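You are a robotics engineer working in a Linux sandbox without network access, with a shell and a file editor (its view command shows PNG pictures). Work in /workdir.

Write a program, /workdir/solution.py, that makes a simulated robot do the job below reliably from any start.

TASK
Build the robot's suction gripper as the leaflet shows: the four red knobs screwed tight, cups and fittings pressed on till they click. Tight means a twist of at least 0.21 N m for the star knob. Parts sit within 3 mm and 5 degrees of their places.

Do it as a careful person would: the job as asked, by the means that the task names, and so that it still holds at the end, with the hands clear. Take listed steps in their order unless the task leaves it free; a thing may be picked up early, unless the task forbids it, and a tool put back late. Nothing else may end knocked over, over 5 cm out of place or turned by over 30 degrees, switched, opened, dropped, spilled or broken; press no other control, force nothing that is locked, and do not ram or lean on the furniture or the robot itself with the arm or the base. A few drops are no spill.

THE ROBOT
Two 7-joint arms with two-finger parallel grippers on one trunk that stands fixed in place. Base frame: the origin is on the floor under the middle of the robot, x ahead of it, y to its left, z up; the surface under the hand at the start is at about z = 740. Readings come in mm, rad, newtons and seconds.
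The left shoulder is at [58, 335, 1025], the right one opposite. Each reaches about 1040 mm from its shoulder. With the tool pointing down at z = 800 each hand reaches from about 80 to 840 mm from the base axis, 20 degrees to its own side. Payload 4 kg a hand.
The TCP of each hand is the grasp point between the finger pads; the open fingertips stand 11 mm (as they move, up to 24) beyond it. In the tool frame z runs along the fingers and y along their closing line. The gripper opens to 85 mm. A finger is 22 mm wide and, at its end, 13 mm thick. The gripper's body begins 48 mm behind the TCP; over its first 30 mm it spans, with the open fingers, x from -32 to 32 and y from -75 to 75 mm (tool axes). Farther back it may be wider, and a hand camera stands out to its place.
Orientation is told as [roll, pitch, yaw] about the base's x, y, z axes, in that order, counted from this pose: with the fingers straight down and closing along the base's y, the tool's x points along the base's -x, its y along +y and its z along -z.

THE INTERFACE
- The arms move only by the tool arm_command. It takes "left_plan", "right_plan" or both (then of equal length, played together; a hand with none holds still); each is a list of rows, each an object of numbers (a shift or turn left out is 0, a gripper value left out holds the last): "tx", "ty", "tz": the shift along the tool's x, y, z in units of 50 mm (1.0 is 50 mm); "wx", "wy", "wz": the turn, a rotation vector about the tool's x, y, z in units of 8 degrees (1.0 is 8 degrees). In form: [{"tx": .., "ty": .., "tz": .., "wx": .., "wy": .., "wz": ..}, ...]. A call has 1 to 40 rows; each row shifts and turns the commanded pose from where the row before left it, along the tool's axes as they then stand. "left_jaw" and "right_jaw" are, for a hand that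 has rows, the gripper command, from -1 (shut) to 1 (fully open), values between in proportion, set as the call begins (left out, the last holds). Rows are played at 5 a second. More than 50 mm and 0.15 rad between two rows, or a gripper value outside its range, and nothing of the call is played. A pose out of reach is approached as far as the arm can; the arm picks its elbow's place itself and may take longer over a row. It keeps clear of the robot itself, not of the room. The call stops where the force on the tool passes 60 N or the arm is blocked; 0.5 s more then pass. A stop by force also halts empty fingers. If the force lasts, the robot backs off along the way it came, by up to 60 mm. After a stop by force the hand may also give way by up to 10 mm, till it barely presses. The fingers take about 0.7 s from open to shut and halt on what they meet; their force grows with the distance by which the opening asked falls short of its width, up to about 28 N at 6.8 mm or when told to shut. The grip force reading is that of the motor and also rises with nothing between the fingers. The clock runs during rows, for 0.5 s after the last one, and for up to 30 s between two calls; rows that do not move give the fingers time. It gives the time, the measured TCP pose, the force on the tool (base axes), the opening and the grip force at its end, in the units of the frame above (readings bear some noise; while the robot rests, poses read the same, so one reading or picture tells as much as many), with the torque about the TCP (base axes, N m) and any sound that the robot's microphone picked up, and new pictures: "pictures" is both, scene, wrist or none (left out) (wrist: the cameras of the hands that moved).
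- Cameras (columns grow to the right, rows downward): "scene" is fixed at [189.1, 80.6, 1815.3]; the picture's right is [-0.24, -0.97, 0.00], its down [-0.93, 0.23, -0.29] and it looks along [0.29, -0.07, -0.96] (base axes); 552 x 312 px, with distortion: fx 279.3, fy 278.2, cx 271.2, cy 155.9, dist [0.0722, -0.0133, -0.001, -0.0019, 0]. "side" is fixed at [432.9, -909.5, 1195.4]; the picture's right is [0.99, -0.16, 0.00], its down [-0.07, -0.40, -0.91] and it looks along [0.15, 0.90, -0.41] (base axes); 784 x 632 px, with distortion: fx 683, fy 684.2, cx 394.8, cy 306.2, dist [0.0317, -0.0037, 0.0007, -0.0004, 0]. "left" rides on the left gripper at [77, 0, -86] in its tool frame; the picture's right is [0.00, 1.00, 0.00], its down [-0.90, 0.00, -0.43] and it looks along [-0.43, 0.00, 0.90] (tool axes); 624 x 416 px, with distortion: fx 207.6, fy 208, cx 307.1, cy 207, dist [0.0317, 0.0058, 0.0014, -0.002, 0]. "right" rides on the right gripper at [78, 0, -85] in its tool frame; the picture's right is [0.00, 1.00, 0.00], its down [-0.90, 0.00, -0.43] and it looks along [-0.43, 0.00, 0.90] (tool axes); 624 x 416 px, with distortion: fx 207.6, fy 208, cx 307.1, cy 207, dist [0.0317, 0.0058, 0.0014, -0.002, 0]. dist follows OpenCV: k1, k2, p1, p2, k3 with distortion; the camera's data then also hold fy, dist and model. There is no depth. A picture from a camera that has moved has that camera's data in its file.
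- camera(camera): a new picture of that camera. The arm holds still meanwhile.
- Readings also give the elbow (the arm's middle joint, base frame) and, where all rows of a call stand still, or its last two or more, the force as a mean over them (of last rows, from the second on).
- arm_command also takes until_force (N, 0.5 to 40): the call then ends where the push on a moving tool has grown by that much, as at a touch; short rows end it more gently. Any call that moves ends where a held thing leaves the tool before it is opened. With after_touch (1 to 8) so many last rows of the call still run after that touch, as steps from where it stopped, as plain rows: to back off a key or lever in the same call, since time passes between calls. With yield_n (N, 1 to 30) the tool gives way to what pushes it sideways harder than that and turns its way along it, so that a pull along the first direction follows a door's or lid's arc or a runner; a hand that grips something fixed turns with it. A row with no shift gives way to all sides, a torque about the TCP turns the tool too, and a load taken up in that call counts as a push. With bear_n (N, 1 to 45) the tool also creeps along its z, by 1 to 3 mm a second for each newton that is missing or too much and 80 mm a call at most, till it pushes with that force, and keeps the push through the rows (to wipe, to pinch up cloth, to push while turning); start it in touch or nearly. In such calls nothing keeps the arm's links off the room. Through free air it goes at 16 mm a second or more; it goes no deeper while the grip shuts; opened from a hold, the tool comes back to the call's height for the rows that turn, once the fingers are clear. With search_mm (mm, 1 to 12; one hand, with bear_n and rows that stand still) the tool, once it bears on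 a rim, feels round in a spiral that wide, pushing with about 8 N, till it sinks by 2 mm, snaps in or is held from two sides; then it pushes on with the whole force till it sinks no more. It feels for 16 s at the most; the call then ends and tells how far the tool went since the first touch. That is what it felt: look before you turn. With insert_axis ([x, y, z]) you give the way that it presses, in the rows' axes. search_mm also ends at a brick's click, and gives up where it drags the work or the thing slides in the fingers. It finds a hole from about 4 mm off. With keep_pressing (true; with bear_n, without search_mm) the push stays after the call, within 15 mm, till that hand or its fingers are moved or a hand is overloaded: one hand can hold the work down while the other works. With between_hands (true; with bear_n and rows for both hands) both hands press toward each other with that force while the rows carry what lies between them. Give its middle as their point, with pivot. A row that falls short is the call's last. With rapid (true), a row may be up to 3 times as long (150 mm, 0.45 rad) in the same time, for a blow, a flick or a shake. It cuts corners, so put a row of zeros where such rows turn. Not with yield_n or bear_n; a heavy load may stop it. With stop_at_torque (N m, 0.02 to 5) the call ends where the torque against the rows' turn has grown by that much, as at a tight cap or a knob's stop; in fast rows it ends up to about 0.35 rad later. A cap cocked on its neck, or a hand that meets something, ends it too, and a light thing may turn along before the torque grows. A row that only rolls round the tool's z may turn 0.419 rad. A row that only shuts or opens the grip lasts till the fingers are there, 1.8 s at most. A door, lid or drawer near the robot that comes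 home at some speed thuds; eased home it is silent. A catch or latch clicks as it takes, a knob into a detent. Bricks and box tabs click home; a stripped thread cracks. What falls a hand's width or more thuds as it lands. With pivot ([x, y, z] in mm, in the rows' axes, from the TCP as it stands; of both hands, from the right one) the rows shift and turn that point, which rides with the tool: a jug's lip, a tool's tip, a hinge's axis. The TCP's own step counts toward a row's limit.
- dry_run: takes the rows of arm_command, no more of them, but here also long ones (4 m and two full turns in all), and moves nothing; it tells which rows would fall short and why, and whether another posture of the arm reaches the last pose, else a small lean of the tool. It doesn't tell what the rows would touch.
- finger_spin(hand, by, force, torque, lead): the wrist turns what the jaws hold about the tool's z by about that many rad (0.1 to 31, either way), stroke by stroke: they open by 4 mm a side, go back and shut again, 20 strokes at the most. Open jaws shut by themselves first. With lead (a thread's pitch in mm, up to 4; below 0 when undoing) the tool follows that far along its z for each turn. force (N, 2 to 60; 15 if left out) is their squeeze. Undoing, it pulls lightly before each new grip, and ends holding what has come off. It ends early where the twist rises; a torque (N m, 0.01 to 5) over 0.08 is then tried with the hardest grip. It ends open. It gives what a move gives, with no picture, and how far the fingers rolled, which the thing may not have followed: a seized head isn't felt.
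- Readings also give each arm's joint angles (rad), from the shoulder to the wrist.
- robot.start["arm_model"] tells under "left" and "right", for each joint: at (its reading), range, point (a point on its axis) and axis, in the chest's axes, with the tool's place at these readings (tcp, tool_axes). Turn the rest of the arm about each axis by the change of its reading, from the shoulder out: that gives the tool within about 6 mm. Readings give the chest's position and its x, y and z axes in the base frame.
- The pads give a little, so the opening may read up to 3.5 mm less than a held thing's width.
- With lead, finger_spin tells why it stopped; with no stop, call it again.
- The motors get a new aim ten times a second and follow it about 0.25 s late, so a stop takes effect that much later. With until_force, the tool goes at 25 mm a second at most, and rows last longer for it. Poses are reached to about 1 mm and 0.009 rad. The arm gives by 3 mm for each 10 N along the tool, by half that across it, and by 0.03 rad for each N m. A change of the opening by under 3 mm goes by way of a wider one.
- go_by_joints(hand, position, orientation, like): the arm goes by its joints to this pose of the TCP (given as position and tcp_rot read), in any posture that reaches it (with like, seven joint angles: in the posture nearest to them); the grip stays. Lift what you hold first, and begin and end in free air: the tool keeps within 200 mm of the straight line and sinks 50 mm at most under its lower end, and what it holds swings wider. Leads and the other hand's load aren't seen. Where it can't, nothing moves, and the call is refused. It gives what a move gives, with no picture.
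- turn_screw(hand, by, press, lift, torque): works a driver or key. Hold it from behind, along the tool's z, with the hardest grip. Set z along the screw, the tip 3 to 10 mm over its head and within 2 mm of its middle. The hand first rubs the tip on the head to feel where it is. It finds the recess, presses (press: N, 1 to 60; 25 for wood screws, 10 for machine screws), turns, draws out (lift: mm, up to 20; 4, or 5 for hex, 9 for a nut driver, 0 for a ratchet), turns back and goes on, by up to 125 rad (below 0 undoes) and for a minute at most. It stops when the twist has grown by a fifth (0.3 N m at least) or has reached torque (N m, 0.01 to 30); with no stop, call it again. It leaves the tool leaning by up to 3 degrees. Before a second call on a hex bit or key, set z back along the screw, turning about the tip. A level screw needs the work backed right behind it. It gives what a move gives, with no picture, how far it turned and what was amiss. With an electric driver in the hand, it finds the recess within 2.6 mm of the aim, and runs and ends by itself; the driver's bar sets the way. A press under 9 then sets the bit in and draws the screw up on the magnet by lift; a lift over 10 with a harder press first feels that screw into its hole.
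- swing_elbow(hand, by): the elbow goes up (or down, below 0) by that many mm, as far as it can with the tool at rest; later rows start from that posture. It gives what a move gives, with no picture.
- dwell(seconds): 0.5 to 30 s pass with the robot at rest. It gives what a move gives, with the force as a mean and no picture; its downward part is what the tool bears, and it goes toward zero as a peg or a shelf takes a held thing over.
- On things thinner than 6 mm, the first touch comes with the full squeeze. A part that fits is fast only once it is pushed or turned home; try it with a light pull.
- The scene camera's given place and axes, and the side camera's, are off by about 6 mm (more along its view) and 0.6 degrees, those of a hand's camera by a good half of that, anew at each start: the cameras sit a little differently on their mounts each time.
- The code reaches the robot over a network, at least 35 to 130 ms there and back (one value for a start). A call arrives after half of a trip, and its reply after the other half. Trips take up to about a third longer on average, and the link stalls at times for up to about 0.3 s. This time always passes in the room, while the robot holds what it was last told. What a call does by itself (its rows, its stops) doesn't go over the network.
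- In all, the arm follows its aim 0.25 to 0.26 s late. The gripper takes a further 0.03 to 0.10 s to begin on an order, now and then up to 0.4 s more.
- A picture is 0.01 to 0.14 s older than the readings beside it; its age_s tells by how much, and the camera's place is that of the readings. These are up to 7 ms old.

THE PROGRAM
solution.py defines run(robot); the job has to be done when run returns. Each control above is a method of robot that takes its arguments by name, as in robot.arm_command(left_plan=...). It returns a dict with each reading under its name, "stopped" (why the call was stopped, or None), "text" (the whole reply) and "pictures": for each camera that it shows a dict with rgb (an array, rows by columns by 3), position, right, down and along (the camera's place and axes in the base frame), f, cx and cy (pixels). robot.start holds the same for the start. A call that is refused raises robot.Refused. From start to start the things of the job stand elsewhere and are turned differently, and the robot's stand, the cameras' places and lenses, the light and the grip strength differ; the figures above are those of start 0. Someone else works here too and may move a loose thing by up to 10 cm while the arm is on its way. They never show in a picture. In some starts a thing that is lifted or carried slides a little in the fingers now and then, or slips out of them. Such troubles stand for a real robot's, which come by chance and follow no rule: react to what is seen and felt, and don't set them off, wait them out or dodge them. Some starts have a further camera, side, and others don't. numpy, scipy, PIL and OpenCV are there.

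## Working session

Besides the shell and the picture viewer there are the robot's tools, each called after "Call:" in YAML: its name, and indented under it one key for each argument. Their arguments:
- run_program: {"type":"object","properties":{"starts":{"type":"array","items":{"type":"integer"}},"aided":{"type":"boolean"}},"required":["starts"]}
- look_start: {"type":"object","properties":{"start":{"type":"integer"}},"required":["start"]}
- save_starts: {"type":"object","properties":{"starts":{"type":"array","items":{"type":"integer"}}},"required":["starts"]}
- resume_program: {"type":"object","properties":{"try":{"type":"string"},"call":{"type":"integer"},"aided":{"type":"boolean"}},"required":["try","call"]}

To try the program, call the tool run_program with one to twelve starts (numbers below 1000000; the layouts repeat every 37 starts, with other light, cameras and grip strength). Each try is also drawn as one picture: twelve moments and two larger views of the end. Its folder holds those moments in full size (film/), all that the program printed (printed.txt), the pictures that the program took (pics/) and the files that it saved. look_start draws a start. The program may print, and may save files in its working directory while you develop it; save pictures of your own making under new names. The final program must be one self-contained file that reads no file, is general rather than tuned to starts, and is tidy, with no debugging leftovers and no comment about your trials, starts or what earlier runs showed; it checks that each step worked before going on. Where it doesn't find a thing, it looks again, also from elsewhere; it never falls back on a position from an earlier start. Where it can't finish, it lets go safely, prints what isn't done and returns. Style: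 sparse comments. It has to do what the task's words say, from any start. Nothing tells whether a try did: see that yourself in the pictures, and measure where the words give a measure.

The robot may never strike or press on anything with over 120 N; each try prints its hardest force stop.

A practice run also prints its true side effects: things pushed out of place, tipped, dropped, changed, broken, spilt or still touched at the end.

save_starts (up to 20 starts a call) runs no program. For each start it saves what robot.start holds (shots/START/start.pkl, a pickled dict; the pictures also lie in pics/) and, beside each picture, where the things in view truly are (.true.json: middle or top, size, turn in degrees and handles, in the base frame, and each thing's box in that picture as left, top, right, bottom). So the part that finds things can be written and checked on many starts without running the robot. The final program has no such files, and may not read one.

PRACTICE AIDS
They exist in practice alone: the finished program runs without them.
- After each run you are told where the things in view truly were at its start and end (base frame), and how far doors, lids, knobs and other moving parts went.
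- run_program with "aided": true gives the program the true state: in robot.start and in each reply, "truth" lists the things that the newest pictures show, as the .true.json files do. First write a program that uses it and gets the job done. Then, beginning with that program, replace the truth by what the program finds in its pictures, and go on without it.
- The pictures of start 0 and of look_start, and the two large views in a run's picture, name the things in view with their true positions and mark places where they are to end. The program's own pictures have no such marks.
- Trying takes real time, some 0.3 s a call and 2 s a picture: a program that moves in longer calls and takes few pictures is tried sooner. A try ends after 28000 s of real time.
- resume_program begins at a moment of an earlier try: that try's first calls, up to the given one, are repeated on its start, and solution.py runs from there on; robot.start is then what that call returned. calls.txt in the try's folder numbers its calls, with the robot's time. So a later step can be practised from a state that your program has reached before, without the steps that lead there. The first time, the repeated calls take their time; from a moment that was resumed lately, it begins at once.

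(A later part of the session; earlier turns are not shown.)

```bash
cd /workdir && ls && cat mk.sh mkfinal.sh && wc -l src/*.py && cat s1.py | head -120 && cat s17.py
```

```text
__pycache__
a17.txt
a35.txt
base.py
c1.py
c2.py
c3.py
cal0.pkl
cal0.py
crop.py
crop2.py
d_old.py
dl.py
e1.py
e10.py
e2.py
e3.py
e4.py
e5.py
e6.py
e7.py
e9.py
ed.py
f1.py
f2.py
f3.py
final_a.py
final_b.py
g1.py
g2.py
g3.py
h1.py
hubs.pkl
hubs_true.pkl
lay.py
lg.sh
lib.py
m1.py
m2.py
m3.py
mk.sh
mkfinal.sh
mont.py
o1.txt
o2.txt
p1.py
pics
probe.py
q1.py
q10.py
q11.py
q12.py
q13.py
q14.py
q15.py
q16.py
q17.py
q18.py
q19.py
q2.py
q20.py
q21.py
q22.py
q23.py
q24.py
q25.py
q26.py
q27.py
q28.py
q29.py
q3.py
q30.py
q4.py
q40.py
q41.py
q42.py
q43.py
q44.py
q45.py
q46.py
q47.py
q48.py
q49.py
q5.py
q50.py
q51.py
q6.py
q7.py
q8.py
q9.py
runs
s1.py
s10.py
s11.py
s12.py
s13.py
s14.py
s15.py
s16.py
s17.py
s18.py
s1a.txt
s1b.txt
s2.py
s3.py
s4.py
s5.py
s6.py
s7.py
s8.py
s9.py
seg.sh
shots
sol_keep_030.py
solution.py
src
src_bak1
src_bak2
src_bak3
src_bak4
src_bak5
src_bak6
src_bak7
src_bak8
src_bak9
st.sh
start0
sv.py
tl.py
undef.py
unused.py
v
cd /workdir/src; cat a_geo.py b_parts.py c_cam.py d_see.py e_arm.py f_plan.py g_job.py dev.py "$@" > ../solution.py; python -m pyflakes ../solution.py 2>/dev/null; python -m py_compile ../solution.py
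cd /workdir/src; cat a_geo.py b_parts.py c_cam.py d_see.py e_arm.py f_plan.py g_job.py | grep -v 'debug(' > ../solution.py; python -m pyflakes ../solution.py 2>&1 | head; python -m py_compile ../solution.py; wc ../solution.py
    90 src/a_geo.py
   177 src/b_parts.py
   159 src/c_cam.py
   444 src/d_see.py
    70 src/dev.py
   169 src/e_arm.py
   420 src/f_plan.py
   637 src/g_job.py
    16 src/t_boom.py
    39 src/t_drop.py
    25 src/t_foot.py
    22 src/t_pop.py
    34 src/t_sil.py
    43 src/t_sil2.py
     5 src/t_stop.py
    28 src/t_survey.py
    34 src/t_unw.py
  2412 total
# planner-only simulation: s1.py layouts... (m12 = mirrored)
from tl import *
G=mod('a_geo.py','b_parts.py','c_cam.py','d_see.py','e_arm.py','f_plan.py','g_job.py');G['debug']=lambda *a:None;globals().update(G)
import f2
np.set_printoptions(suppress=True,precision=0,linewidth=200)
class L: pass
class Done(Exception): pass
def make(name):
    s=int(name.lstrip('m'));w0,_=f2.world(s);lk=L();lk.state=load(s)
    M=np.diag([1,-1,1,1.]) if name[0]=='m' else np.eye(4);mir=lambda T:M@T@M
    w=World.__new__(World);w.hub=mir(w0.hub);w.trails={};w.failures={};w.leaflet=mir(w0.leaflet);w.parts=[Part(p.kind,mir(p.pose),1) for p in w0.parts]
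    j=Sim.__new__(Sim);j.link=lk;j.both=[SimArm(lk,n) for n in('left','right')];j.world=w;j.held=None;j.slots=leaflet_steps(w.hub);j.log=[];j.views=[]
    j.arms=[a for a in j.both if a.spare_reach(frame(w.hub[:3,3]+UP*130,TOOL_DOWN))>-25];j.random=np.random.default_rng(0)
    for a in j.both: a.at=a.aim=a.rest_pose();a.parked=True;a.open=85
    return j
class SimArm(Arm):
    at=None
    pose=property(lambda s:s.at if s.at is not None else Arm.pose.fget(s))
    opening=property(lambda s:s.open)
    def read(s,w): return np.array([0,.5,0,1.4,0,1.4,-s.side*s.twist(s.aim)]) if w=='joint angles' else Arm.read(s,w)
    def can_follow(s,g): return True
    def move(s,*g,**k): s.at=s.aim=g[-1];s.parked=False;return True
    def set_jaws(s,o): s.open=o;return o
    def unwind(s): pass
class Sim(Job):
    def look(s,arm): pass
    def look_at(s,*a,**k): pass
    def search(s): pass
    def examine(s,p): p.examined=True;p.sureness=1
    def check_hold(s): return True
    def check_grip(s): pass
    def pick(s,plan):
        T=grip_pose(plan.part,plan.hold,plan.skew);plan.arm.move(shifted(T,plan.way_out+UP*22));plan.arm.open=plan.width;s.held=plan
        s.log.append('%s:%s%s'%(plan.part.kind[:3],plan.arm.name[0],'/%.0f'%np.degrees(lean_of(T)) if lean_of(T)>.3 else ''))
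    def rake(s,part,strokes): s.log.append('RAKE(%s %.1f)'%(part.kind,strokes[0].plan.cost));Job.rake(s,part,strokes)
    def mount(s,slot,plans):
        plans=sorted(plans,key=lambda p:p.cost+.8*p.arm.parked);plan=s.choose(plans[:8]);s.pick(plan);s.log.pop()
        s.go(plan.arm,shifted(plan.place@plan.hold,UP*(slot.entry+18)));plan.arm.move(plan.place@plan.hold)
        p=plan.part;p.pose,p.mounted,slot.part=shifted(slot.pose,-UP*6*(p.kind=='knob')),True,p;s.release();s.log.append('L' if p.kind=='boom' and abs(apply(plan.hold,(0,0,20))[0]-12)<12 else '.')
    def step(s,slot):
        s.n=getattr(s,'n',0)+1
        if s.n>40: raise Done
        Job.step(s,slot)
    surveyed=True;doubts=0;borrowed=0
    def unlatched(s): return []
if __name__=='__main__':
  for name in sys.argv[1:]:
    j=make(name);t0=time.time();G['print']=lambda m:j.log.append('['+m[:44]+']')
    try: j.build();r='ok'
    except (Trouble,Done) as e: r='FAIL '+str(e)
    print(name,r,'%.0fs'%(time.time()-t0),' '.join(j.log).replace('. ','.')[:420],flush=True)
from s1 import *
G['print']=lambda m:j.log.append('['+m[4:24]+']')
for late in map(int,sys.argv[1:]):
    j=make('19');w=j.world;p=min(w.loose('boom'),key=lambda p:length(p.middle[:2]-[746,-55]));p.pose=frame((707,-119,TABLE),turn_z(np.radians(-88)))
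    for s,b in zip(j.slots[:late],[b for b in w.loose('boom') if b is not p]): b.pose,b.mounted,s.part=s.pose,True,b
    t0=time.time()
    try: j.build();r='ok'
    except (Trouble,Done) as e: r='FAIL '+str(e)
    print(r,'%.0fs'%(time.time()-t0),' '.join(j.log).replace('. ','.')[:500],flush=True)
```

```bash
cd /workdir && diff -ru src_bak9 src | head -300
```

```text
diff -ru src_bak9/e_arm.py src/e_arm.py
--- src_bak9/e_arm.py	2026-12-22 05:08:33.639593219 +0000
+++ src/e_arm.py	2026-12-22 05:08:33.691348446 +0000
@@ -47,8 +47,9 @@
 
     @property
     def flipped(self):
-        """Whether the wrist is bent the other way, so that the last joint is half a turn off."""
-        return self.read("joint angles")[5] < -0.5
+        """Whether the forearm is rolled over and the wrist is bent the other way."""
+        roll, bend = self.read("joint angles")[4:6]
+        return abs(roll) > 1.6 and bend < -0.2
 
     def spare_reach(self, poses):
         wrist = poses[..., :3, 3] - poses[..., :3, 2] * self.wrist_length
@@ -57,7 +58,7 @@
 
     def easy_yaw(self, position):
         """The yaw at which the last joint is in the middle of its range."""
-        return bearing(position - self.shoulder) + self.side * 3.0
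+        return bearing(position - self.shoulder) + self.side * (0.3 if self.flipped else 3.0)
 
     def twist(self, poses):
         return wrap(yaw_of(poses) - self.easy_yaw(poses[..., :3, 3]))
@@ -143,7 +144,7 @@
 
     def rest_pose(self):
         spot = np.array([*self.shoulder[:2], TABLE + 350]) + heading(self.side * 0.75) * 440
-        return frame(spot, tool_axes(self.easy_yaw(spot) - self.side))
+        return frame(spot, tool_axes(self.side * 2.75))
 
     def unwind(self):
         """Near the rest pose, brings joints that have wandered far back to a plain posture."""
diff -ru src_bak9/f_plan.py src/f_plan.py
--- src_bak9/f_plan.py	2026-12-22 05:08:33.639811709 +0000
+++ src/f_plan.py	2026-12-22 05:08:33.693210854 +0000
@@ -241,15 +241,16 @@
     options = []
     for end, pitch, facing in itertools.product((1, -1), (0, -0.25, 0.25, -0.5, 0.5, -0.75, 0.75), YAWS[::12]):
         hold = make_holds(22, facing[None], [pitch], [(44 * end, 0, 12)], [(0, 6)])[0]
-        for angle, overlap, side in itertools.product(np.arange(-1.0, 1.01, 0.125), (14, 7), (1, -1)):
+        for angle, short, side in itertools.product(np.arange(-1.0, 1.01, 0.125), (False, True), (1, -1)):
             push = turn_z(angle) @ outward
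             ahead = np.cross(UP, push) * side
+            overlap = min(7, ((skin - part.middle) @ ahead).min() + 30) if short else 14
             tip = part.middle + push * (((skin - part.middle) @ push).min() - 14) + ahead * overlap
             start = frame((*(tip - ahead * 55)[:2], TABLE), turn_z(bearing(ahead * -end))) @ hold
             entry = next(far for far in range(20, 400, 10) if world.off_plate(tip - ahead * far) > 22)
             poses = np.array([shifted(start, -ahead * entry), start, shifted(start, push * (need / np.cos(angle) + 3))])
             for arm in arms:
-                cost = strain(arm, poses).max() + 3 * angle ** 2 + 3 * abs(pitch) + (overlap < 10) + (end < 0)
+                cost = strain(arm, poses).max() + 3 * angle ** 2 + 3 * abs(pitch) + short + (end < 0)
                 if np.isfinite(cost):
                     options += [(cost + (0.15 - 0.06 * part.failures) * height, arm, hold, frame(UP * height) @ poses)
                                 for height in (4, 11.5, 13.7, 16)]
diff -ru src_bak9/g_job.py src/g_job.py
--- src_bak9/g_job.py	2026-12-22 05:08:33.639850319 +0000
+++ src/g_job.py	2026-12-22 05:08:33.696769249 +0000
@@ -14,7 +14,7 @@
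         self.random = np.random.default_rng(0)
         self.arms, self.slots, self.views = [], [], []
         self.world = self.held = self.as_gripped = None
-        self.surveyed, self.doubts = False, 0
+        self.surveyed, self.doubts, self.borrowed = False, 0, 0
 
     def open_slots(self):
         return [slot for slot in self.slots if not slot.part]
@@ -308,8 +308,19 @@
                     or covered and rake_strokes(part, booms, self.arms, world, without)):
                 return self.rescue(near[count - 1], None, (*behind, part))
         part.examined = False
+        if covered and not booms and part.failures > 4:
+            self.borrow_boom(part)
         raise Trouble(f"the {part.kind} cannot be got at")
 
+    def borrow_boom(self, part):
+        """Has the nearest boom that is not screwed down yet taken off again, to rake with."""
+        slots = [boom for boom, knob in zip(self.slots[:4], self.slots[4:]) if boom.part and not knob.part]
+        if slots and self.borrowed < 2:
+            slot = min(slots, key=lambda slot: length(slot.pose[:3, 3] - part.middle))
+            slot.part.mounted, slot.part = False, None
+            part.moves = 0
+            self.borrowed += 1
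+
     def rake(self, part, strokes):
         def poses_of(plan):
             return next(list(stroke.poses) for stroke in strokes if stroke.plan is plan)
@@ -565,6 +576,10 @@
             fallen = not part.upright or part.level > TABLE
             return part.failures + part.moves - 3 * fallen, -world.off_plate(part.middle)
 
+        def patience(part):
+            last_rake = slot.kind == "boom" and len(world.loose("boom")) - (part.kind == "boom") == 1
+            return 7 + 9 * (world.off_plate(part.middle) < 45) + 12 * last_rake
+
         world = self.world
         self.rest([arm for arm in self.arms if arm.flipped])
         if world.trails or not world.loose(slot.kind):
@@ -574,9 +589,8 @@
             if not part.examined:
                 return self.examine(part)
         plans, blocked = self.forecast()
-        patience = 20 if slot.kind == "boom" and len(world.loose("boom")) == 1 else 7  # the last boom is the last rake
         blocked = [(part, own) for part, own in blocked
-                   if part.failures + part.moves < patience or own is slot or part.level > TABLE]
+                   if part.failures + part.moves < patience(part) or own is slot or part.level > TABLE]
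         blocked.sort(key=lambda item: rank(item[0]))
         if not blocked and not plans:
             raise Trouble(f"no {slot.kind} was found")
```

```bash
cd /workdir && cp final_b.py solution.py && sed -i 's/^    at=None$/    at=None;flipped=False/' s1.py && (timeout 300 python s17.py 3 2>&1 | tail -5 | cut -c1-600 & timeout 300 python s17.py 0 2 2>&1 | tail -5 | cut -c1-600; wait)
```

```text
ok 85s sen:r kno:l [boom cannot be got a] [boom cannot be got a] [boom cannot be got a] [boom cannot be got a] [boom cannot be got a] [boom cannot be got a] boo:r RAKE(boom -0.0) boo:r RAKE(boom 0.6) boo:r boo:r/20 ..............
ok 52s boo:l/20 sen:r kno:l sen:r cup:r RAKE(boom 4.1) boo:r RAKE(boom 2.1) boo:r boo:r ................
FAIL  184s boo:l/20 sen:r kno:l [boom cannot be got a] [boom cannot be got a] [boom cannot be got a] [boom cannot be got a] [boom cannot be got a] [boom cannot be got a] [boom cannot be got a] [boom cannot be got a] [boom cannot be got a] [boom cannot be got a] [boom cannot be got a] [boom cannot be got a] [boom cannot be got a] [boom cannot be got a] .[boom cannot be got a] boo:r RAKE(boom -8.7) boo:r RAKE(boom -8.0) boo:r boo:r/20
```

```bash
cd /workdir && cat src/g_job.py | sed -n 1,345p
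```

```text
# ---------------------------------------------------------------- the job

def another_first(choices, part):
    first = part.failures // 2 % len(choices)
    return choices[first:] + choices[:first]


class Job:
    def __init__(self, robot):
        self.link = Link(robot)
        self.both = [Arm(self.link, name) for name in ("left", "right")]
        self.random = np.random.default_rng(0)
        self.arms, self.slots, self.views = [], [], []
        self.world = self.held = self.as_gripped = None
        self.surveyed, self.doubts, self.borrowed = False, 0, 0

    def open_slots(self):
        return [slot for slot in self.slots if not slot.part]

    # ------------------------------------------------------------ moving

    def park(self, arm):
        if not arm.parked:
            try:
                self.go(arm, arm.rest_pose(), alone=False) if self.world else self.fly(arm, arm.rest_pose())
            finally:
                arm.unwind()
            arm.parked = True

    def fly(self, arm, *goals):
        """Moves high above the table, for as long as it is not known what stands there."""
        up = at_height(arm.aim, max(arm.aim[2, 3], TABLE + 300))
        self.follow(arm, [arm.within_reach(pose) for pose in (up, *goals)], opening=85)

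    def make_way_for(self, arm):
        self.park(self.both[self.both[0] is arm])

    def route(self, arm, goal, then=()):
        """A clear way to the goal from which the arm can also go on through further poses, or None."""
        self.make_way_for(arm)
        return self.own_route(arm, goal, then)

    def own_route(self, arm, goal, then=()):
        held = self.held
        if held:
            balls, bodies = loaded_hand(held.part.kind, held.hold, held.width), self.world.bodies(held.part)
        else:
            balls, bodies = hand_balls(arm.opening), self.world.bodies()
        for way in itertools.islice(routes(arm, goal, balls, bodies, self.world.hub, bool(held)), 9):
            if arm.can_follow(way + list(then)):
                return way
        return None

    def follow(self, arm, way, opening=None):
        arrived = arm.move(*way, opening=opening)
        self.check_grip()
        if not arrived:
            raise Trouble("the arm was stopped on its way")

    def go(self, arm, goal, then=(), alone=True):
        way = self.route(arm, goal, then) if alone else self.own_route(arm, goal)
        if way is None:
            raise Trouble("there is no clear way for the arm")
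        self.follow(arm, way)

    # ------------------------------------------------------------ looking

    def find_hub(self):
        views = [View(picture) for name, picture in self.link.robot.start["pictures"].items() if name != "side"]
        for arm in self.both:
            self.park(arm)
        for attempt in range(3):
            hub = spot_plate(views)
            self.arms = [arm for arm in self.both if hub is not None
                         and arm.spare_reach(frame(hub[:3, 3] + UP * 130, TOOL_DOWN)) > -25]
            circled = [view for arm in self.arms for view in self.circle(arm, hub[:3, 3], attempt * 0.2)]
            hub = calibrate(hub, circled) if circled else None
            if hub is not None:
                return face_filter_side(hub, circled), circled
            for arm, y in itertools.product(self.both, (120, 380)):
                views.append(self.look_down(arm, np.array([450 + 60 * attempt, arm.side * y, TABLE + 330]), 0))
        raise Trouble("the hub was not found")

    def circle(self, arm, centre, phase):
        self.make_way_for(arm)
        self.fly(arm)
        for twist, z in ((0, 300), (-2.3, 200), (-0.8, 150), (0.8, 200), (2.3, 150)):
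            yaw = arm.easy_yaw(centre) + arm.side * twist * (1 - phase)
            spot = centre + UP * z - heading(yaw) * (z - 190) * 0.6
            arm.move(arm.within_reach(frame(spot, tool_axes(yaw))), opening=85)
            yield arm.look()

    def look_down(self, arm, spot, twist):
        self.make_way_for(arm)
        self.fly(arm, frame(spot, tool_axes(arm.easy_yaw(spot) + twist)))
        return arm.look()

    def survey(self):
        if not self.world:
            self.map_table()
        self.search(self.views)
        self.surveyed = True

    def map_table(self):
        hub, views = self.find_hub()
        for side, y in itertools.product((-1, 1), (60, 270, 480)):
            arm, spot = max(self.arms, key=lambda arm: arm.side * side), apply(hub, (80, side * y, 305))
            twist = wrap(bearing(hub[:3, 1] * side) - arm.easy_yaw(spot))
            views.append(self.look_down(arm, spot, np.clip(twist, -2.3, 2.3)))
        self.world, self.slots = World(hub, views), leaflet_steps(hub)
        for view in views:
            view.arm.lens = self.world.prepare(view)
        self.world.discover(views[::-1], views)
        self.views = views

    def look(self, arm):
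        view = self.world.prepare(arm.look())
        if not self.held:
            self.world.revise(view)
        return view

    def look_at(self, points, weights=None, earlier=None):
        weights = np.ones(len(points)) if weights is None else weights
        choices = [choice for arm in self.arms
                   for choice in viewpoints(arm, points, weights, self.world, self.random, earlier)]
        for _, arm, pose in sorted(choices, key=lambda choice: -choice[0] * (0.85 if choice[1].parked else 1)):
            way = self.route(arm, pose)
            if way:
                self.follow(arm, way)
                if arm.opening < 80:
                    arm.set_jaws(85)
                self.views = self.views[-23:] + [self.look(arm)]
                return self.views[-1]
        raise Trouble("there is no place to look from")

    def search(self, seen=()):
        """Looks for the missing parts: along the way they went, on and under the plate, and all over the table."""
        world = self.world
        x, y = np.mgrid[TABLE_NEAR + 20:TABLE_FAR:22, -TABLE_SIDE + 20:TABLE_SIDE:22].reshape(2, -1)
        grid, out = np.stack([x, y, 0 * x + 16], 1), np.maximum(abs(x), abs(y))
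        points = apply(world.hub, np.vstack([grid[out > 62], grid[out < PLATE_HALF] + UP * PLATE_TOP]))
        weights = np.where(world.off_plate(points) < 10, 10.0 if seen else 3.0, 0.3)
        if seen:
            weights[points[:, 2] > PLATE_LEVEL] = 0.3
        for kind in set(world.missing()) & set(world.trails):
            weights += 30 * np.exp(-length((points[:, None] - world.trails[kind])[..., :2]).min(1) / 45)
        weights *= world.on_table(points)
        fresh = seen
        for _ in range(20):
            if not world.missing():
                break
            for view in fresh:
                shown = visibility(view.arm, view.tool[None], points, world.hub)[0]
                weights *= 1 - 0.85 * shown * in_sight(view.pose[:3, 3], points, world)
            fresh = [self.look_at(points, weights)]
            world.discover(fresh, self.views, spills=not seen)

    def examine(self, part):
        """Settles from two sides how a part lies."""
        points = apply(part.pose, SKINS[part.kind][::5])
        first = self.look_at(points)
        views = [first, self.look_at(points, earlier=first.pose[:3, 3])]
        if part in self.world.parts:
            self.world.settle(part, views)

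    # ------------------------------------------------------------ gripping

    def check_grip(self):
        held = self.held
        if held and held.arm.opening < held.width - 6:
            self.held = None
            held.arm.set_jaws(held.opening)
            self.world.forget(held.part, held.arm.pose[:3, 3])
            raise Trouble(f"the {held.part.kind} slipped out of the fingers")

    def choose(self, plans, further=lambda plan: []):
        """Takes the hand to the first of the plans that the arm can carry out."""
        for plan in plans:
            tool = grip_pose(plan.part, plan.hold, plan.skew)
            out = shifted(tool, plan.way_out)
            way = self.route(plan.arm, tool @ frame(-UP * APPROACH), [tool, out, shifted(out, UP * 25)] + further(plan))
            if way:
                self.follow(plan.arm, way)
                return plan
        raise Trouble("the arm cannot take any of the planned grips")

    def pick(self, plan):
        arm, part, world = plan.arm, plan.part, self.world
        expected, self.views = part.pose, []
        arm.set_jaws(plan.opening)
        view = self.look(arm)
        if part in world.parts:
            world.confirm(view, part)
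        if part.kind not in OBLONG:  # its spin about its own axis does not matter
            part.pose = frame(part.pose[:3, 3], turn(np.cross(expected[:3, 2], part.pose[:3, 2])) @ expected[:3, :3])
        moved = length(apply(part.pose - expected, SKINS[part.kind])).max() > 7 + 3 * part.daring
        if moved or part not in world.parts or not part.examined:
            part.examined &= part.upright
            raise Trouble(f"the {part.kind} is not as it was")
        tool = grip_pose(part, plan.hold, plan.skew)
        arm.move(shifted(tool, -50 * tool[:3, 2]))
        if not arm.move(tool, step=10, until_force=6) or abs(arm.set_jaws(0) - plan.width + 0.5) > 3.5:
            arm.set_jaws(plan.opening)
            arm.shift(-55 * tool[:3, 2])
            part.sureness, part.examined = 0, False
            raise Trouble(f"the {part.kind} was not gripped")
        pose, closing = arm.pose @ inverse(plan.hold), arm.pose[:3, 1]
        miss = part.middle - apply(pose, MIDDLES[part.kind])
        part.pose = shifted(pose, (miss - closing * (miss @ closing)) * ([0, 0, 1] if plan.skew else 1))
        self.held = plan
        view = self.look(arm)
        window = world.window(view, part, 8)
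        _, pose = refine([window], part.pose, np.array([[*np.cross(closing, UP), 0, 0, 0]]), step=1.5, finest=0.05)
        match, _, pixels = window.judge(pose)
        debug("in-hand", part.kind, "match %.2f" % match, (pose[:3, 3] - part.pose[:3, 3]) @ arm.pose[:3, :3], "miss", miss @ arm.pose[:3, :3])
        if match > 0.8 and pixels > 150 and length(pose[:3, 3] - part.pose[:3, 3]) < 5:
            part.pose = pose
        self.held = plan._replace(hold=inverse(part.pose) @ arm.pose)
        hidden = world.masks(view, part.middle, part)("red" if part.kind == "knob" else "blue")
        self.as_gripped = Part(part.kind, part.pose), view, hidden
        for way in [UP * 2.5, plan.way_out] * int(plan.way_out.any()) + [UP * 20]:
            clear = arm.shift(way, 8)
            self.check_grip()
            if not clear:
                raise Trouble(f"the {part.kind} caught on something")

    def check_hold(self):
        """Compares a picture of the held part with how it was gripped."""
        held = self.held
        view = self.look(held.arm)
        self.check_grip()
        return not slid(*self.as_gripped, view)

    def release(self):
        held, self.held = self.held, None
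        held.arm.set_jaws(held.opening)
        held.arm.shift(-30 * held.arm.aim[:3, 2], 8)
        held.arm.move(shifted(held.arm.aim, -25 * held.arm.aim[:3, 2]))

    def set_down(self, slot=None, avoid=()):
        held = self.held
        arm, part = held.arm, held.part
        for place in itertools.islice(free_places(self.world, self.slots, self.arms, held, slot, avoid), 8):
            way = self.route(arm, shifted(place @ held.hold, UP * 25), [place @ held.hold])
            if way:
                break
        else:
            raise Trouble(f"there is no place to set the {part.kind} down")
        self.follow(arm, way)
        certain = self.check_hold() and part.upright and not part.failures
        if arm.move(shifted(place @ held.hold, UP * 12), step=5, until_force=3):
            arm.shift(-UP * 20, 3, step=3)
        self.check_grip()
        part.pose = resting(part.kind, place[:3, :3], *apply(arm.pose @ inverse(held.hold), MIDDLES[part.kind])[:2])
        part.sureness, part.examined, part.meant_for = 0, certain, slot
        self.release()
        self.look(arm)

    # ------------------------------------------------------------ making room

    def forecast(self):
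        """Thinks through the open slots; gives the plans for the first and the parts that will be hard to get at."""
        waiting = self.world.loose()
        built, first, blocked = self.world.bodies(*waiting), None, []
        for slot in self.open_slots():
            parts = sorted((part for part in waiting if part.kind == slot.kind),
                           key=lambda part: length(part.middle - slot.pose[:3, 3]) + 200 * part.failures
                           + 1000 * (part.meant_for not in (None, slot)))
            plans = []
            for part in parts:
                others = [body for other in waiting if other is not part for body in other.bodies()]
                plans = direct_plans(part, slot, self.arms, built + others)
                if plans:
                    break
            if parts:
                waiting.remove(plans[0].part if plans else parts[0])
                blocked += [(parts[0], slot)] * (not plans)
            first = plans if first is None else first
            built = built + slot.bodies()
        return first, blocked

    def rescue(self, part, slot, behind=()):
        """Moves a part, or else one that is in its way, to where it is easier to get at."""
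        world = self.world
        if part.sureness < 0.3:
            self.look_at(apply(part.pose, SKINS[part.kind][::5]))
            if part not in world.parts:
                return
        booms = [boom for boom in world.loose("boom") if boom is not part and boom.upright]
        plans = loose_plans(part, self.arms, world.bodies(part))
        covered = world.off_plate(part.middle) < (12 if plans else 45) and part.level == TABLE
        if covered and (not plans or plans[0].cost > 6.5 or part.failures % 2):
            strokes = rake_strokes(part, booms, self.arms, world, world.bodies)
            if strokes:
                return self.rake(part, another_first(strokes, part))
        if plans:
            self.pick(self.choose(another_first(plans, part)))
            return self.set_down(slot, behind)
        near = sorted((other for other in world.loose() if other not in (part, *behind)),
                      key=lambda other: length(other.middle - part.middle))
        for count in range(1, min(len(near), 6) * (len(behind) < 2)):
            def without(*parts):
                return world.bodies(*parts, *near[:count])

            if (loose_plans(part, self.arms, without(part))
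                    or covered and rake_strokes(part, booms, self.arms, world, without)):
                return self.rescue(near[count - 1], None, (*behind, part))
        part.examined = False
        if covered and not booms and part.failures > 4:
            self.borrow_boom(part)
        raise Trouble(f"the {part.kind} cannot be got at")

    def borrow_boom(self, part):
        """Has the nearest boom that is not screwed down yet taken off again, to rake with."""
        slots = [boom for boom, knob in zip(self.slots[:4], self.slots[4:]) if boom.part and not knob.part]
        if slots and self.borrowed < 2:
            slot = min(slots, key=lambda slot: length(slot.pose[:3, 3] - part.middle))
            slot.part.mounted, slot.part = False, None
            part.moves = 0
            self.borrowed += 1

    def rake(self, part, strokes):
        def poses_of(plan):
            return next(list(stroke.poses) for stroke in strokes if stroke.plan is plan)

        plan = self.choose([stroke.plan for stroke in strokes], poses_of)
        self.pick(plan)
        arm = plan.arm
        first, start, last = poses_of(plan) @ inverse(plan.hold) @ self.held.hold
        self.go(arm, shifted(first, UP * 20))
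        if not self.check_hold():
            raise Trouble("the boom slid in the fingers")
        arm.move(first)
        entered = arm.move(start, step=10, until_force=5)
        if entered:
            arm.move(last, step=3, until_force=8)
            way = arm.aim[:3, 3] - start[:3, 3]
            part.pose, part.examined = shifted(part.pose, way * max(1 - 3 / (length(way) + 1e-9), 0)), False
            arm.move(start, step=10, until_force=6)
        part.sureness = 0
        arm.move(first, step=10, until_force=6)
        self.check_grip()
        arm.shift(UP * 20)
```

```bash
cd /workdir && cat src/g_job.py | sed -n 346,640p; cat src/e_arm.py
```

```text
        self.set_down(self.open_slots()[0], [part])
        if not entered:
            raise Trouble(f"the boom did not get behind the {part.kind}")

    # ------------------------------------------------------------ fitting

    def mount(self, slot, plans):
        def over(plan, hold):
            return shifted(plan.place @ hold, UP * (slot.entry + 18))

        plans = sorted(plans, key=lambda plan: plan.cost + 0.8 * plan.arm.parked)
        plan = self.choose(another_first(plans[:8], plans[0].part),
                           lambda plan: [over(plan, plan.hold), plan.place @ plan.hold])
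        self.pick(plan)
        arm, part = plan.arm, plan.part
        self.go(arm, over(plan, self.held.hold))
        if not self.check_hold() and part.failures % 3 < 2:
            raise Trouble(f"the {part.kind} slid in the fingers")
        seat, errors = plan.place @ self.held.hold, []
        for height in (9, 6, 3):
            arm.move(shifted(seat, UP * (slot.entry + height)), step=5, until_force=5)
            errors.append(arm.pose[:3, 3] - arm.aim[:3, 3])
        aim = shifted(seat, -np.mean(errors, 0))
        fit = {"boom": self.lay_boom, "knob": self.screw_knob, "silencer": self.push_on}.get(part.kind, self.press_on)
        try:
            fit(arm, slot, seat, aim)
        except Trouble:
            if self.held:
                arm.shift(UP * (seat[2, 3] + slot.entry + 18 - arm.aim[2, 3]), 10)
            raise
        part.pose, part.mounted, slot.part = shifted(slot.pose, -UP * 6 * (part.kind == "knob")), True, part
        self.release()
        self.check_fitted(slot, self.look(arm))
        if part.kind == "boom" and self.press(slot) is False:
            self.reopen(slot)

    def reopen(self, slot):
        slot.part.mounted = slot.part.examined = False
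        slot.part = None
        raise Trouble(f"the {slot.kind} did not stay in its place")

    def check_fitted(self, slot, view=None):
        part = slot.part
        for attempt in range(view is None, 3):
            view = self.look_at(apply(part.pose, SKINS[part.kind][::5]) + UP * 10) if attempt else view
            match, share, _ = self.world.window(view, part).judge(part.pose)
            debug("mounted", part.kind, "%.2f %.2f" % (match, share))
            if match > 0.5 or share < 0.2 and not attempt:
                return
        self.reopen(slot)

    def touch(self, arm, seat, aim, force):
        """Lowers the part onto its seat; tells how far above that it stopped."""
        arm.move(at_height(aim, arm.aim[2, 3]))
        arm.move(shifted(aim, -UP * 2.5), step=3, until_force=force)
        self.check_grip()
        debug("touch", arm.pose[:3, 3] - seat[:3, 3], arm.read("contact_force"))
        return arm.pose[2, 3] - seat[2, 3]

    def lay_boom(self, arm, slot, seat, aim):
        if self.touch(arm, seat, aim, 5) > 3:
            arm.bear([{}] * 5, bear_n=9, search_mm=4)
            drift = (arm.pose[:3, 3] - seat[:3, 3]) * [1, 1, 0]
            if length(drift) > 6 or self.touch(arm, seat, shifted(aim, drift), 6) > 4.5:
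                raise Trouble("the boom did not go onto its stud")

    def holds_fast(self, arm):
        """Tries a light pull."""
        arm.move(at_height(arm.aim, arm.pose[2, 3]))
        before = arm.aim
        fast = not arm.shift(UP * 5, 3.5, step=1.5)
        self.check_grip()
        if fast:
            arm.move(before)
        return fast

    def press_on(self, arm, slot, seat, aim):
        snaps = self.link.snaps
        self.touch(arm, seat, aim, 5)
        for force in (16, 24, 35):
            miss = arm.pose[:3, 3] - seat[:3, 3]
            on_pin = miss[2] < slot.entry - 3 and length(miss[:2]) < 3
            if self.link.snaps > snaps or not on_pin and force > 16:
                break
            arm.bear([{}] * 6, **(dict(bear_n=force) if on_pin else dict(bear_n=22, search_mm=4)))
            self.check_grip()
            debug("press", arm.pose[:3, 3] - seat[:3, 3], self.link.snaps - snaps)
        if self.link.snaps == snaps:
            raise Trouble(f"the {slot.kind} did not click")

    def feel_for_pin(self, arm, slot, seat, aim, height):
        """Tries spots round the aim until the part sinks to this height over its seat, or else takes the lowest."""
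        tried = []
        for offset in [heading(a) * r for r, n in ((0, 1), (1.4, 6), (2.6, 9)) for a in np.arange(n) * 2 * np.pi / n]:
            tried.append((self.touch(arm, seat, shifted(aim, offset), 3), offset))
            if tried[-1][0] < height:
                return offset
            arm.move(at_height(arm.aim, seat[2, 3] + slot.entry + 3))
            if len(tried) == 7 and min(tried, key=SCORE)[0] < height + 0.7:
                break
        offset = min(tried, key=SCORE)[1]
        self.touch(arm, seat, shifted(aim, offset), 7)
        return offset

    def push_on(self, arm, slot, seat, aim):
        """Lets go halfway down the pin and pushes with the fingertips, so that nothing pulls on the part below."""
        snaps = self.link.snaps
        offset = self.feel_for_pin(arm, slot, seat, shifted(aim, UP * 7.5), 7.5)
        if arm.pose[2, 3] - seat[2, 3] > 7.5:
            return self.press_on(arm, slot, seat, shifted(aim, offset))
        held, self.held = self.held, None
        arm.set_jaws(held.opening)
        arm.shift(UP * 35, 8)
        if self.link.snaps == snaps and not self.push_home(arm, slot, slot.push_pose(seat[:3, :3])):
            self.world.forget(held.part, slot.pose[:3, 3])
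            raise Trouble(f"the {slot.kind} did not click")
        self.held = held

    def push_home(self, arm, slot, home):
        """Presses on a part with the shut fingertips; tells whether it clicked or, if it is a boom, lies flat."""
        def done():
            return abs(arm.pose[2, 3] - home[2, 3]) < 1.5 if slot.kind == "boom" else self.link.snaps > snaps

        snaps = self.link.snaps
        arm.move(shifted(home, UP * (slot.entry + 3)), opening=0)
        arm.set_jaws(0)
        arm.move(shifted(home, -UP * 3), step=3, until_force=4)
        debug("push", arm.pose[:3, 3] - home[:3, 3], arm.read("contact_force"), self.link.snaps - snaps)
        for force in (8, 14, 22):
            if not done() and arm.pose[2, 3] > home[2, 3] - 2:
                arm.bear([{}] * 6, bear_n=force)
                debug("push", arm.pose[:3, 3] - home[:3, 3], arm.read("contact_force"), self.link.snaps - snaps)
        seated = done()
        arm.shift(UP * 12)
        return seated

    def press(self, slot):
        """Pushes a fitted part home; tells whether it is seated, or None if no hand gets there."""
        homes = np.array([slot.push_pose(yaw[:3, :3] @ TOOL_DOWN) for yaw in YAWS])
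        room = crowding(least_gap(homes, RISE, hand_balls(0), self.world.bodies(slot.part)))
        choices = [(cost + 3 * arm.parked + 0.3 * abs(arm.twist(home) - arm.twist(arm.aim)), arm, home)
                   for arm in self.arms for cost, home in zip(strain(arm, homes) + room, homes) if np.isfinite(cost)]
        for _, arm, home in sorted(choices, key=SCORE)[:6]:
            way = self.route(arm, shifted(home, UP * 45), [home])
            if way:
                self.follow(arm, way)
                arm.set_jaws(0)
                seated = self.push_home(arm, slot, home)
                arm.move(shifted(arm.aim, UP * 35))
                return seated
        return None

    def unlatched(self):
        """The slots whose parts may have popped off, those nearest to a hand first."""
        pressed = [slot for slot in self.slots if slot.part and slot.kind not in ("boom", "knob")]
        if self.link.snaps - self.link.pops + self.doubts >= len(pressed):
            return []
        return sorted(pressed, key=lambda slot: min(length(slot.pose[:3, 3] - arm.pose[:3, 3]) for arm in self.arms))

    def press_again(self):
        """Presses on the fitted parts until all are latched; a push on the silencer can pop the ejector under it."""
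        slots = sorted(self.unlatched(), key=lambda slot: slot.kind == "silencer")
        for slot in slots + [slot.base for slot in slots if slot.kind == "silencer"]:
            self.check_fitted(slot)
            self.press(slot)
            if not self.unlatched():
                return
        self.doubts += 1

    def screw_knob(self, arm, slot, seat, aim):
        offset = self.feel_for_pin(arm, slot, seat, aim, 1.1)
        stud = slot.pose[:3, 3]
        start = shifted(at_height(arm.aim, arm.pose[2, 3]), -UP)
        axis = stud + aim[:3, 3] - seat[:3, 3] + offset
        turned = [frame(axis - UP * angle / (2 * np.pi), turn_z(-angle)) @ shifted(start, -axis)
                  for angle in np.linspace(0, STROKE, 30)]
        arm.play(arm.rows([arm.aim] + turned))
        arm.aim = turned[-1]
        if not self.holds_fast(arm):
            raise Trouble("the knob's thread did not take")
        self.tighten(arm, frame((*(stud + aim[:3, 3] - seat[:3, 3])[:2], arm.aim[2, 3]), arm.aim[:3, :3]))

    def tighten(self, arm, centred):
        def roll(angle):
            return [{}] * 3 + [{"wz": np.degrees(angle / 11) / 8}] * 11

        held, self.held = self.held, None
        arm.move(centred, opening=held.opening - 2)
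        for _ in range(7):
            arm.play([{"tz": 0.667 / 50}] + roll(-STROKE)[1:], held.opening - 2)
            reply = arm.play(roll(STROKE), 0, stop_at_torque=0.2)
            arm.aim = shifted(arm.aim, -UP * 0.667)
            if reply["stopped"]:
                break
        for _ in range(4):
            reply = self.link.call("finger_spin", hand=arm.name, by=12, force=20, torque=0.29, lead=1)
            arm.aim, self.held = arm.pose, held
            if "torque asked" in (reply["stopped"] or ""):
                return
        self.held = None
        raise Trouble("the knob did not get tight")

    # ------------------------------------------------------------ the whole

    def let_go(self):
        """After trouble: puts down what is held, if need be on the spot."""
        for _ in range(2):
            try:
                self.check_grip()
                if self.held:
                    self.set_down()
            except SETBACKS as trouble:
                print(f"{trouble}.")
        if self.held:
            arm, part = self.held.arm, self.held.part
            arm.shift(UP * (TABLE - arm.aim[2, 3]), 3)
            self.world.forget(part, arm.pose[:3, 3])
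            self.release()

    def rest(self, arms):
        for arm in arms:
            try:
                self.park(arm)
            except Trouble:
                arm.shift(-60 * arm.aim[:3, 2])
                arm.shift(UP * 60)

    def step(self, slot):
        """Fits a part to the slot, unless one has first to be examined or moved."""
        def rank(part):
            fallen = not part.upright or part.level > TABLE
            return part.failures + part.moves - 3 * fallen, -world.off_plate(part.middle)

        def patience(part):
            last_rake = slot.kind == "boom" and len(world.loose("boom")) - (part.kind == "boom") == 1
            return 7 + 9 * (world.off_plate(part.middle) < 45) + 12 * last_rake

        world = self.world
        self.rest([arm for arm in self.arms if arm.flipped])
        if world.trails or not world.loose(slot.kind):
            self.search()
            world.trails.clear()
        for part in world.loose():
            if not part.examined:
                return self.examine(part)
        plans, blocked = self.forecast()
        blocked = [(part, own) for part, own in blocked
                   if part.failures + part.moves < patience(part) or own is slot or part.level > TABLE]
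        blocked.sort(key=lambda item: rank(item[0]))
        if not blocked and not plans:
            raise Trouble(f"no {slot.kind} was found")
        part = blocked[0][0] if blocked else plans[0].part
        part.moves += 1
        debug("step", slot.kind, part.kind, world.local(part.middle), "blocked", len(blocked))
        try:
            self.rescue(*blocked[0]) if blocked else self.mount(slot, plans)
        except Trouble:
            part.failures += 1
            raise

    def build(self):
        steps, troubles = Counter(), Counter()
        while not self.surveyed or self.open_slots() or self.unlatched():
            slot = (self.open_slots() + [None])[0]
            steps[slot] += 1
            if steps[slot] > 80 or troubles[slot] >= 20:
                raise Trouble("too many attempts have failed")
            try:
                if not self.surveyed:
                    self.survey()
                elif self.unlatched():
                    self.press_again()
                else:
                    self.step(slot)
            except SETBACKS as trouble:
                print(f"{trouble}; trying again.")
                troubles[slot] += 1
                self.let_go()
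                self.rest(self.both if troubles[slot] % 2 == 0 else [])


def run(robot):
    job = Job(robot)
    try:
        job.build()
    except SETBACKS as trouble:
        print(f"Stopping: {trouble}.")
    job.rest(job.both)
    undone = [slot.kind for slot in job.open_slots()] if job.slots else list(COUNTS)
    if job.doubts or job.unlatched():
        print("A part was heard to pop off and was not heard to click in again.")
    print("Not fitted: " + ", ".join(undone) + "." if undone else "The gripper is built.")
# ---------------------------------------------------------------- arms

class Link:
    """Calls to the robot; keeps the last readings and counts the parts heard to snap in and to pop out."""

    def __init__(self, robot):
        self.robot, self.state = robot, robot.start
        self.snaps = self.pops = 0

    def call(self, control, **arguments):
        try:
            reply = getattr(self.robot, control)(**arguments)
        except self.robot.Refused as refusal:
            raise Trouble(f"{control} was refused: {refusal}")
        if "left_position" in reply:
            self.state = reply
        heard = " ".join(line for line in reply["text"].splitlines() if line.startswith("heard"))
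        self.snaps += heard.count("snap") + heard.count("click")
        self.pops += heard.count("pop")
        return reply


class Arm:
    REACH = 726.0

    def __init__(self, link, name):
        self.link, self.name = link, name
        self.side = 1 if name == "left" else -1
        model = link.state["arm_model"][name]
        chest = frame(link.state["chest position"], np.array(link.state["chest axes"]).T)
        self.shoulder = apply(chest, model["point"][1])
        self.wrist_length = length(np.subtract(model["point"][5], model["tcp"]))
        self.aim = self.pose
        self.given_mount = self.mount = inverse(self.pose) @ View(link.state["pictures"][name]).given
        self.parked, self.lens = False, None

    def read(self, what):
        return np.array(self.link.state[f"{self.name}_{what}"], float)

    @property
    def pose(self):
        return frame(self.read("position"), Rotation.from_euler("xyz", self.read("tcp_rot")).as_matrix() @ TOOL_DOWN)

    @property
    def opening(self):
        return float(self.read("grip_width"))

    @property
    def flipped(self):
        """Whether the forearm is rolled over and the wrist is bent the other way."""
        roll, bend = self.read("joint angles")[4:6]
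        return abs(roll) > 1.6 and bend < -0.2

    def spare_reach(self, poses):
        wrist = poses[..., :3, 3] - poses[..., :3, 2] * self.wrist_length
        distance = length(wrist - self.shoulder)
        return np.minimum(self.REACH - distance, distance - 272)

    def easy_yaw(self, position):
        """The yaw at which the last joint is in the middle of its range."""
        return bearing(position - self.shoulder) + self.side * (0.3 if self.flipped else 3.0)

    def twist(self, poses):
        return wrap(yaw_of(poses) - self.easy_yaw(poses[..., :3, 3]))

    def within_reach(self, pose):
        """The pose, moved towards the shoulder or away from it until it can be reached."""
        out = apply(pose, -UP * self.wrist_length) - self.shoulder
        step = heading(bearing(out)) * (10 if length(out) < 500 else -10)
        for _ in range(80):
            if self.spare_reach(pose) > 0:
                break
            pose = shifted(pose, step)
        return pose

    def path(self, goals, step=40, swing=0.13, first=None):
        """Poses from the present aim through the goals; the yaw goes the way round that the wrist allows."""
        poses = [self.aim if first is None else first]
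        joint = -self.side * self.read("joint angles")[6] if first is None else 0
        twist = joint + wrap(self.twist(poses[0]) - joint)
        for goal in goals:
            start = poses[-1]
            (yaw0, lean0), (yaw1, lean1) = yaw_and_lean(start[:3, :3]), yaw_and_lean(goal[:3, :3])
            way = goal[:3, 3] - start[:3, 3]
            drift = wrap(self.easy_yaw(goal[:3, 3]) - self.easy_yaw(start[:3, 3]))
            spin = wrap(yaw1 - yaw0)
            if abs(spin) > 0.3 or length(way) > 150:
                spin = self.twist(goal) - twist + drift
            twist += spin - drift
            count = int(max(length(way) / step, (abs(spin) + length(lean1 - lean0)) / swing) + 0.999) or 1
            poses += [frame(start[:3, 3] + way * f, tool_axes(yaw0 + spin * f, lean0 + (lean1 - lean0) * f))
                      for f in np.arange(1, count + 1) / count]
            if goal is not goals[-1] and 15 < step < 50:
                poses.append(poses[-1])
        return poses

    @staticmethod
    def rows(poses):
        steps = [inverse(a) @ b for a, b in zip(poses, poses[1:])]
        return [dict(zip(("tx", "ty", "tz", "wx", "wy", "wz"),
                         map(float, (*s[:3, 3] / 50, *np.degrees(turn_vector(s[:3, :3])) / 8)))) for s in steps]

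    def can_follow(self, goals):
        for coarse in (1, 2, 4, 8):
            rows = self.rows(self.path(goals, 120 * coarse, 0.35 * coarse))
            if len(rows) <= 40:
                break
        try:
            return "every row is in reach" in self.link.call("dry_run", **{f"{self.name}_plan": rows})["text"]
        except Trouble:
            return False

    def play(self, rows, opening=None, **options):
        self.parked = False
        if opening is not None:
            options[f"{self.name}_jaw"] = float(np.clip(opening / 42.5 - 1, -1, 1))
        return self.link.call("arm_command", **{f"{self.name}_plan": rows}, **options)

    def move(self, *goals, step=40, opening=None, **options):
        """Goes through the goals; tells whether it got to the last one."""
        poses = self.path(goals, step)
        for first in range(0, len(poses) - 1, 40):
            stretch = poses[first:first + 41]
            reply = self.play(self.rows(stretch), opening, **options)
            if reply["stopped"] and "as was asked" in reply["stopped"]:
                origin, way = stretch[-2][:3, 3], stretch[-1][:3, 3] - stretch[-2][:3, 3]
                way /= length(way) + 1e-9
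                self.aim = frame(origin + way * (way @ (self.pose[:3, 3] - origin)), stretch[-1][:3, :3])
                return False
            if reply["stopped"] or length(self.pose[:3, 3] - stretch[-1][:3, 3]) > 25 or "as far as" in reply["text"]:
                self.aim = self.pose
                return False
            self.aim = stretch[-1]
        return True

    def set_jaws(self, opening):
        self.play([{}], opening)
        return self.opening

    def look(self):
        reply = self.play([{}, {}], pictures="wrist")
        self.aim = self.pose
        return View(reply["pictures"][self.name], self)

    def rest_pose(self):
        spot = np.array([*self.shoulder[:2], TABLE + 350]) + heading(self.side * 0.75) * 440
        return frame(spot, tool_axes(self.side * 2.75))

    def unwind(self):
        """Near the rest pose, brings joints that have wandered far back to a plain posture."""
        joints = self.read("joint angles")
        at_rest = length(self.pose[:3, 3] - self.rest_pose()[:3, 3]) < 130 and self.pose[2, 3] > TABLE + 300
        if at_rest and (abs(joints[[0, 2, 4]]).max() > 1.9 or joints[[1, 5]].min() < 0):
            for lift in (0, 10, 25, 40, 60):
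                with suppress(Trouble):
                    self.link.call("go_by_joints", hand=self.name, orientation=self.read("tcp_rot").tolist(),
                                   position=(self.read("position") + UP * lift).tolist(),
                                   like=[self.side * 0.75, 0.4, 0, 1.4, 0, 1.4, self.side])
                    self.aim = self.pose
                    return

    def shift(self, way, force=6, step=10):
        """Moves straight until the tool meets something; tells whether it went all the way."""
        return self.move(shifted(self.aim, way), step=step, until_force=force)

    def bear(self, rows, **options):
        reply = self.play(rows, **options)
        self.aim = self.pose
        return reply
```

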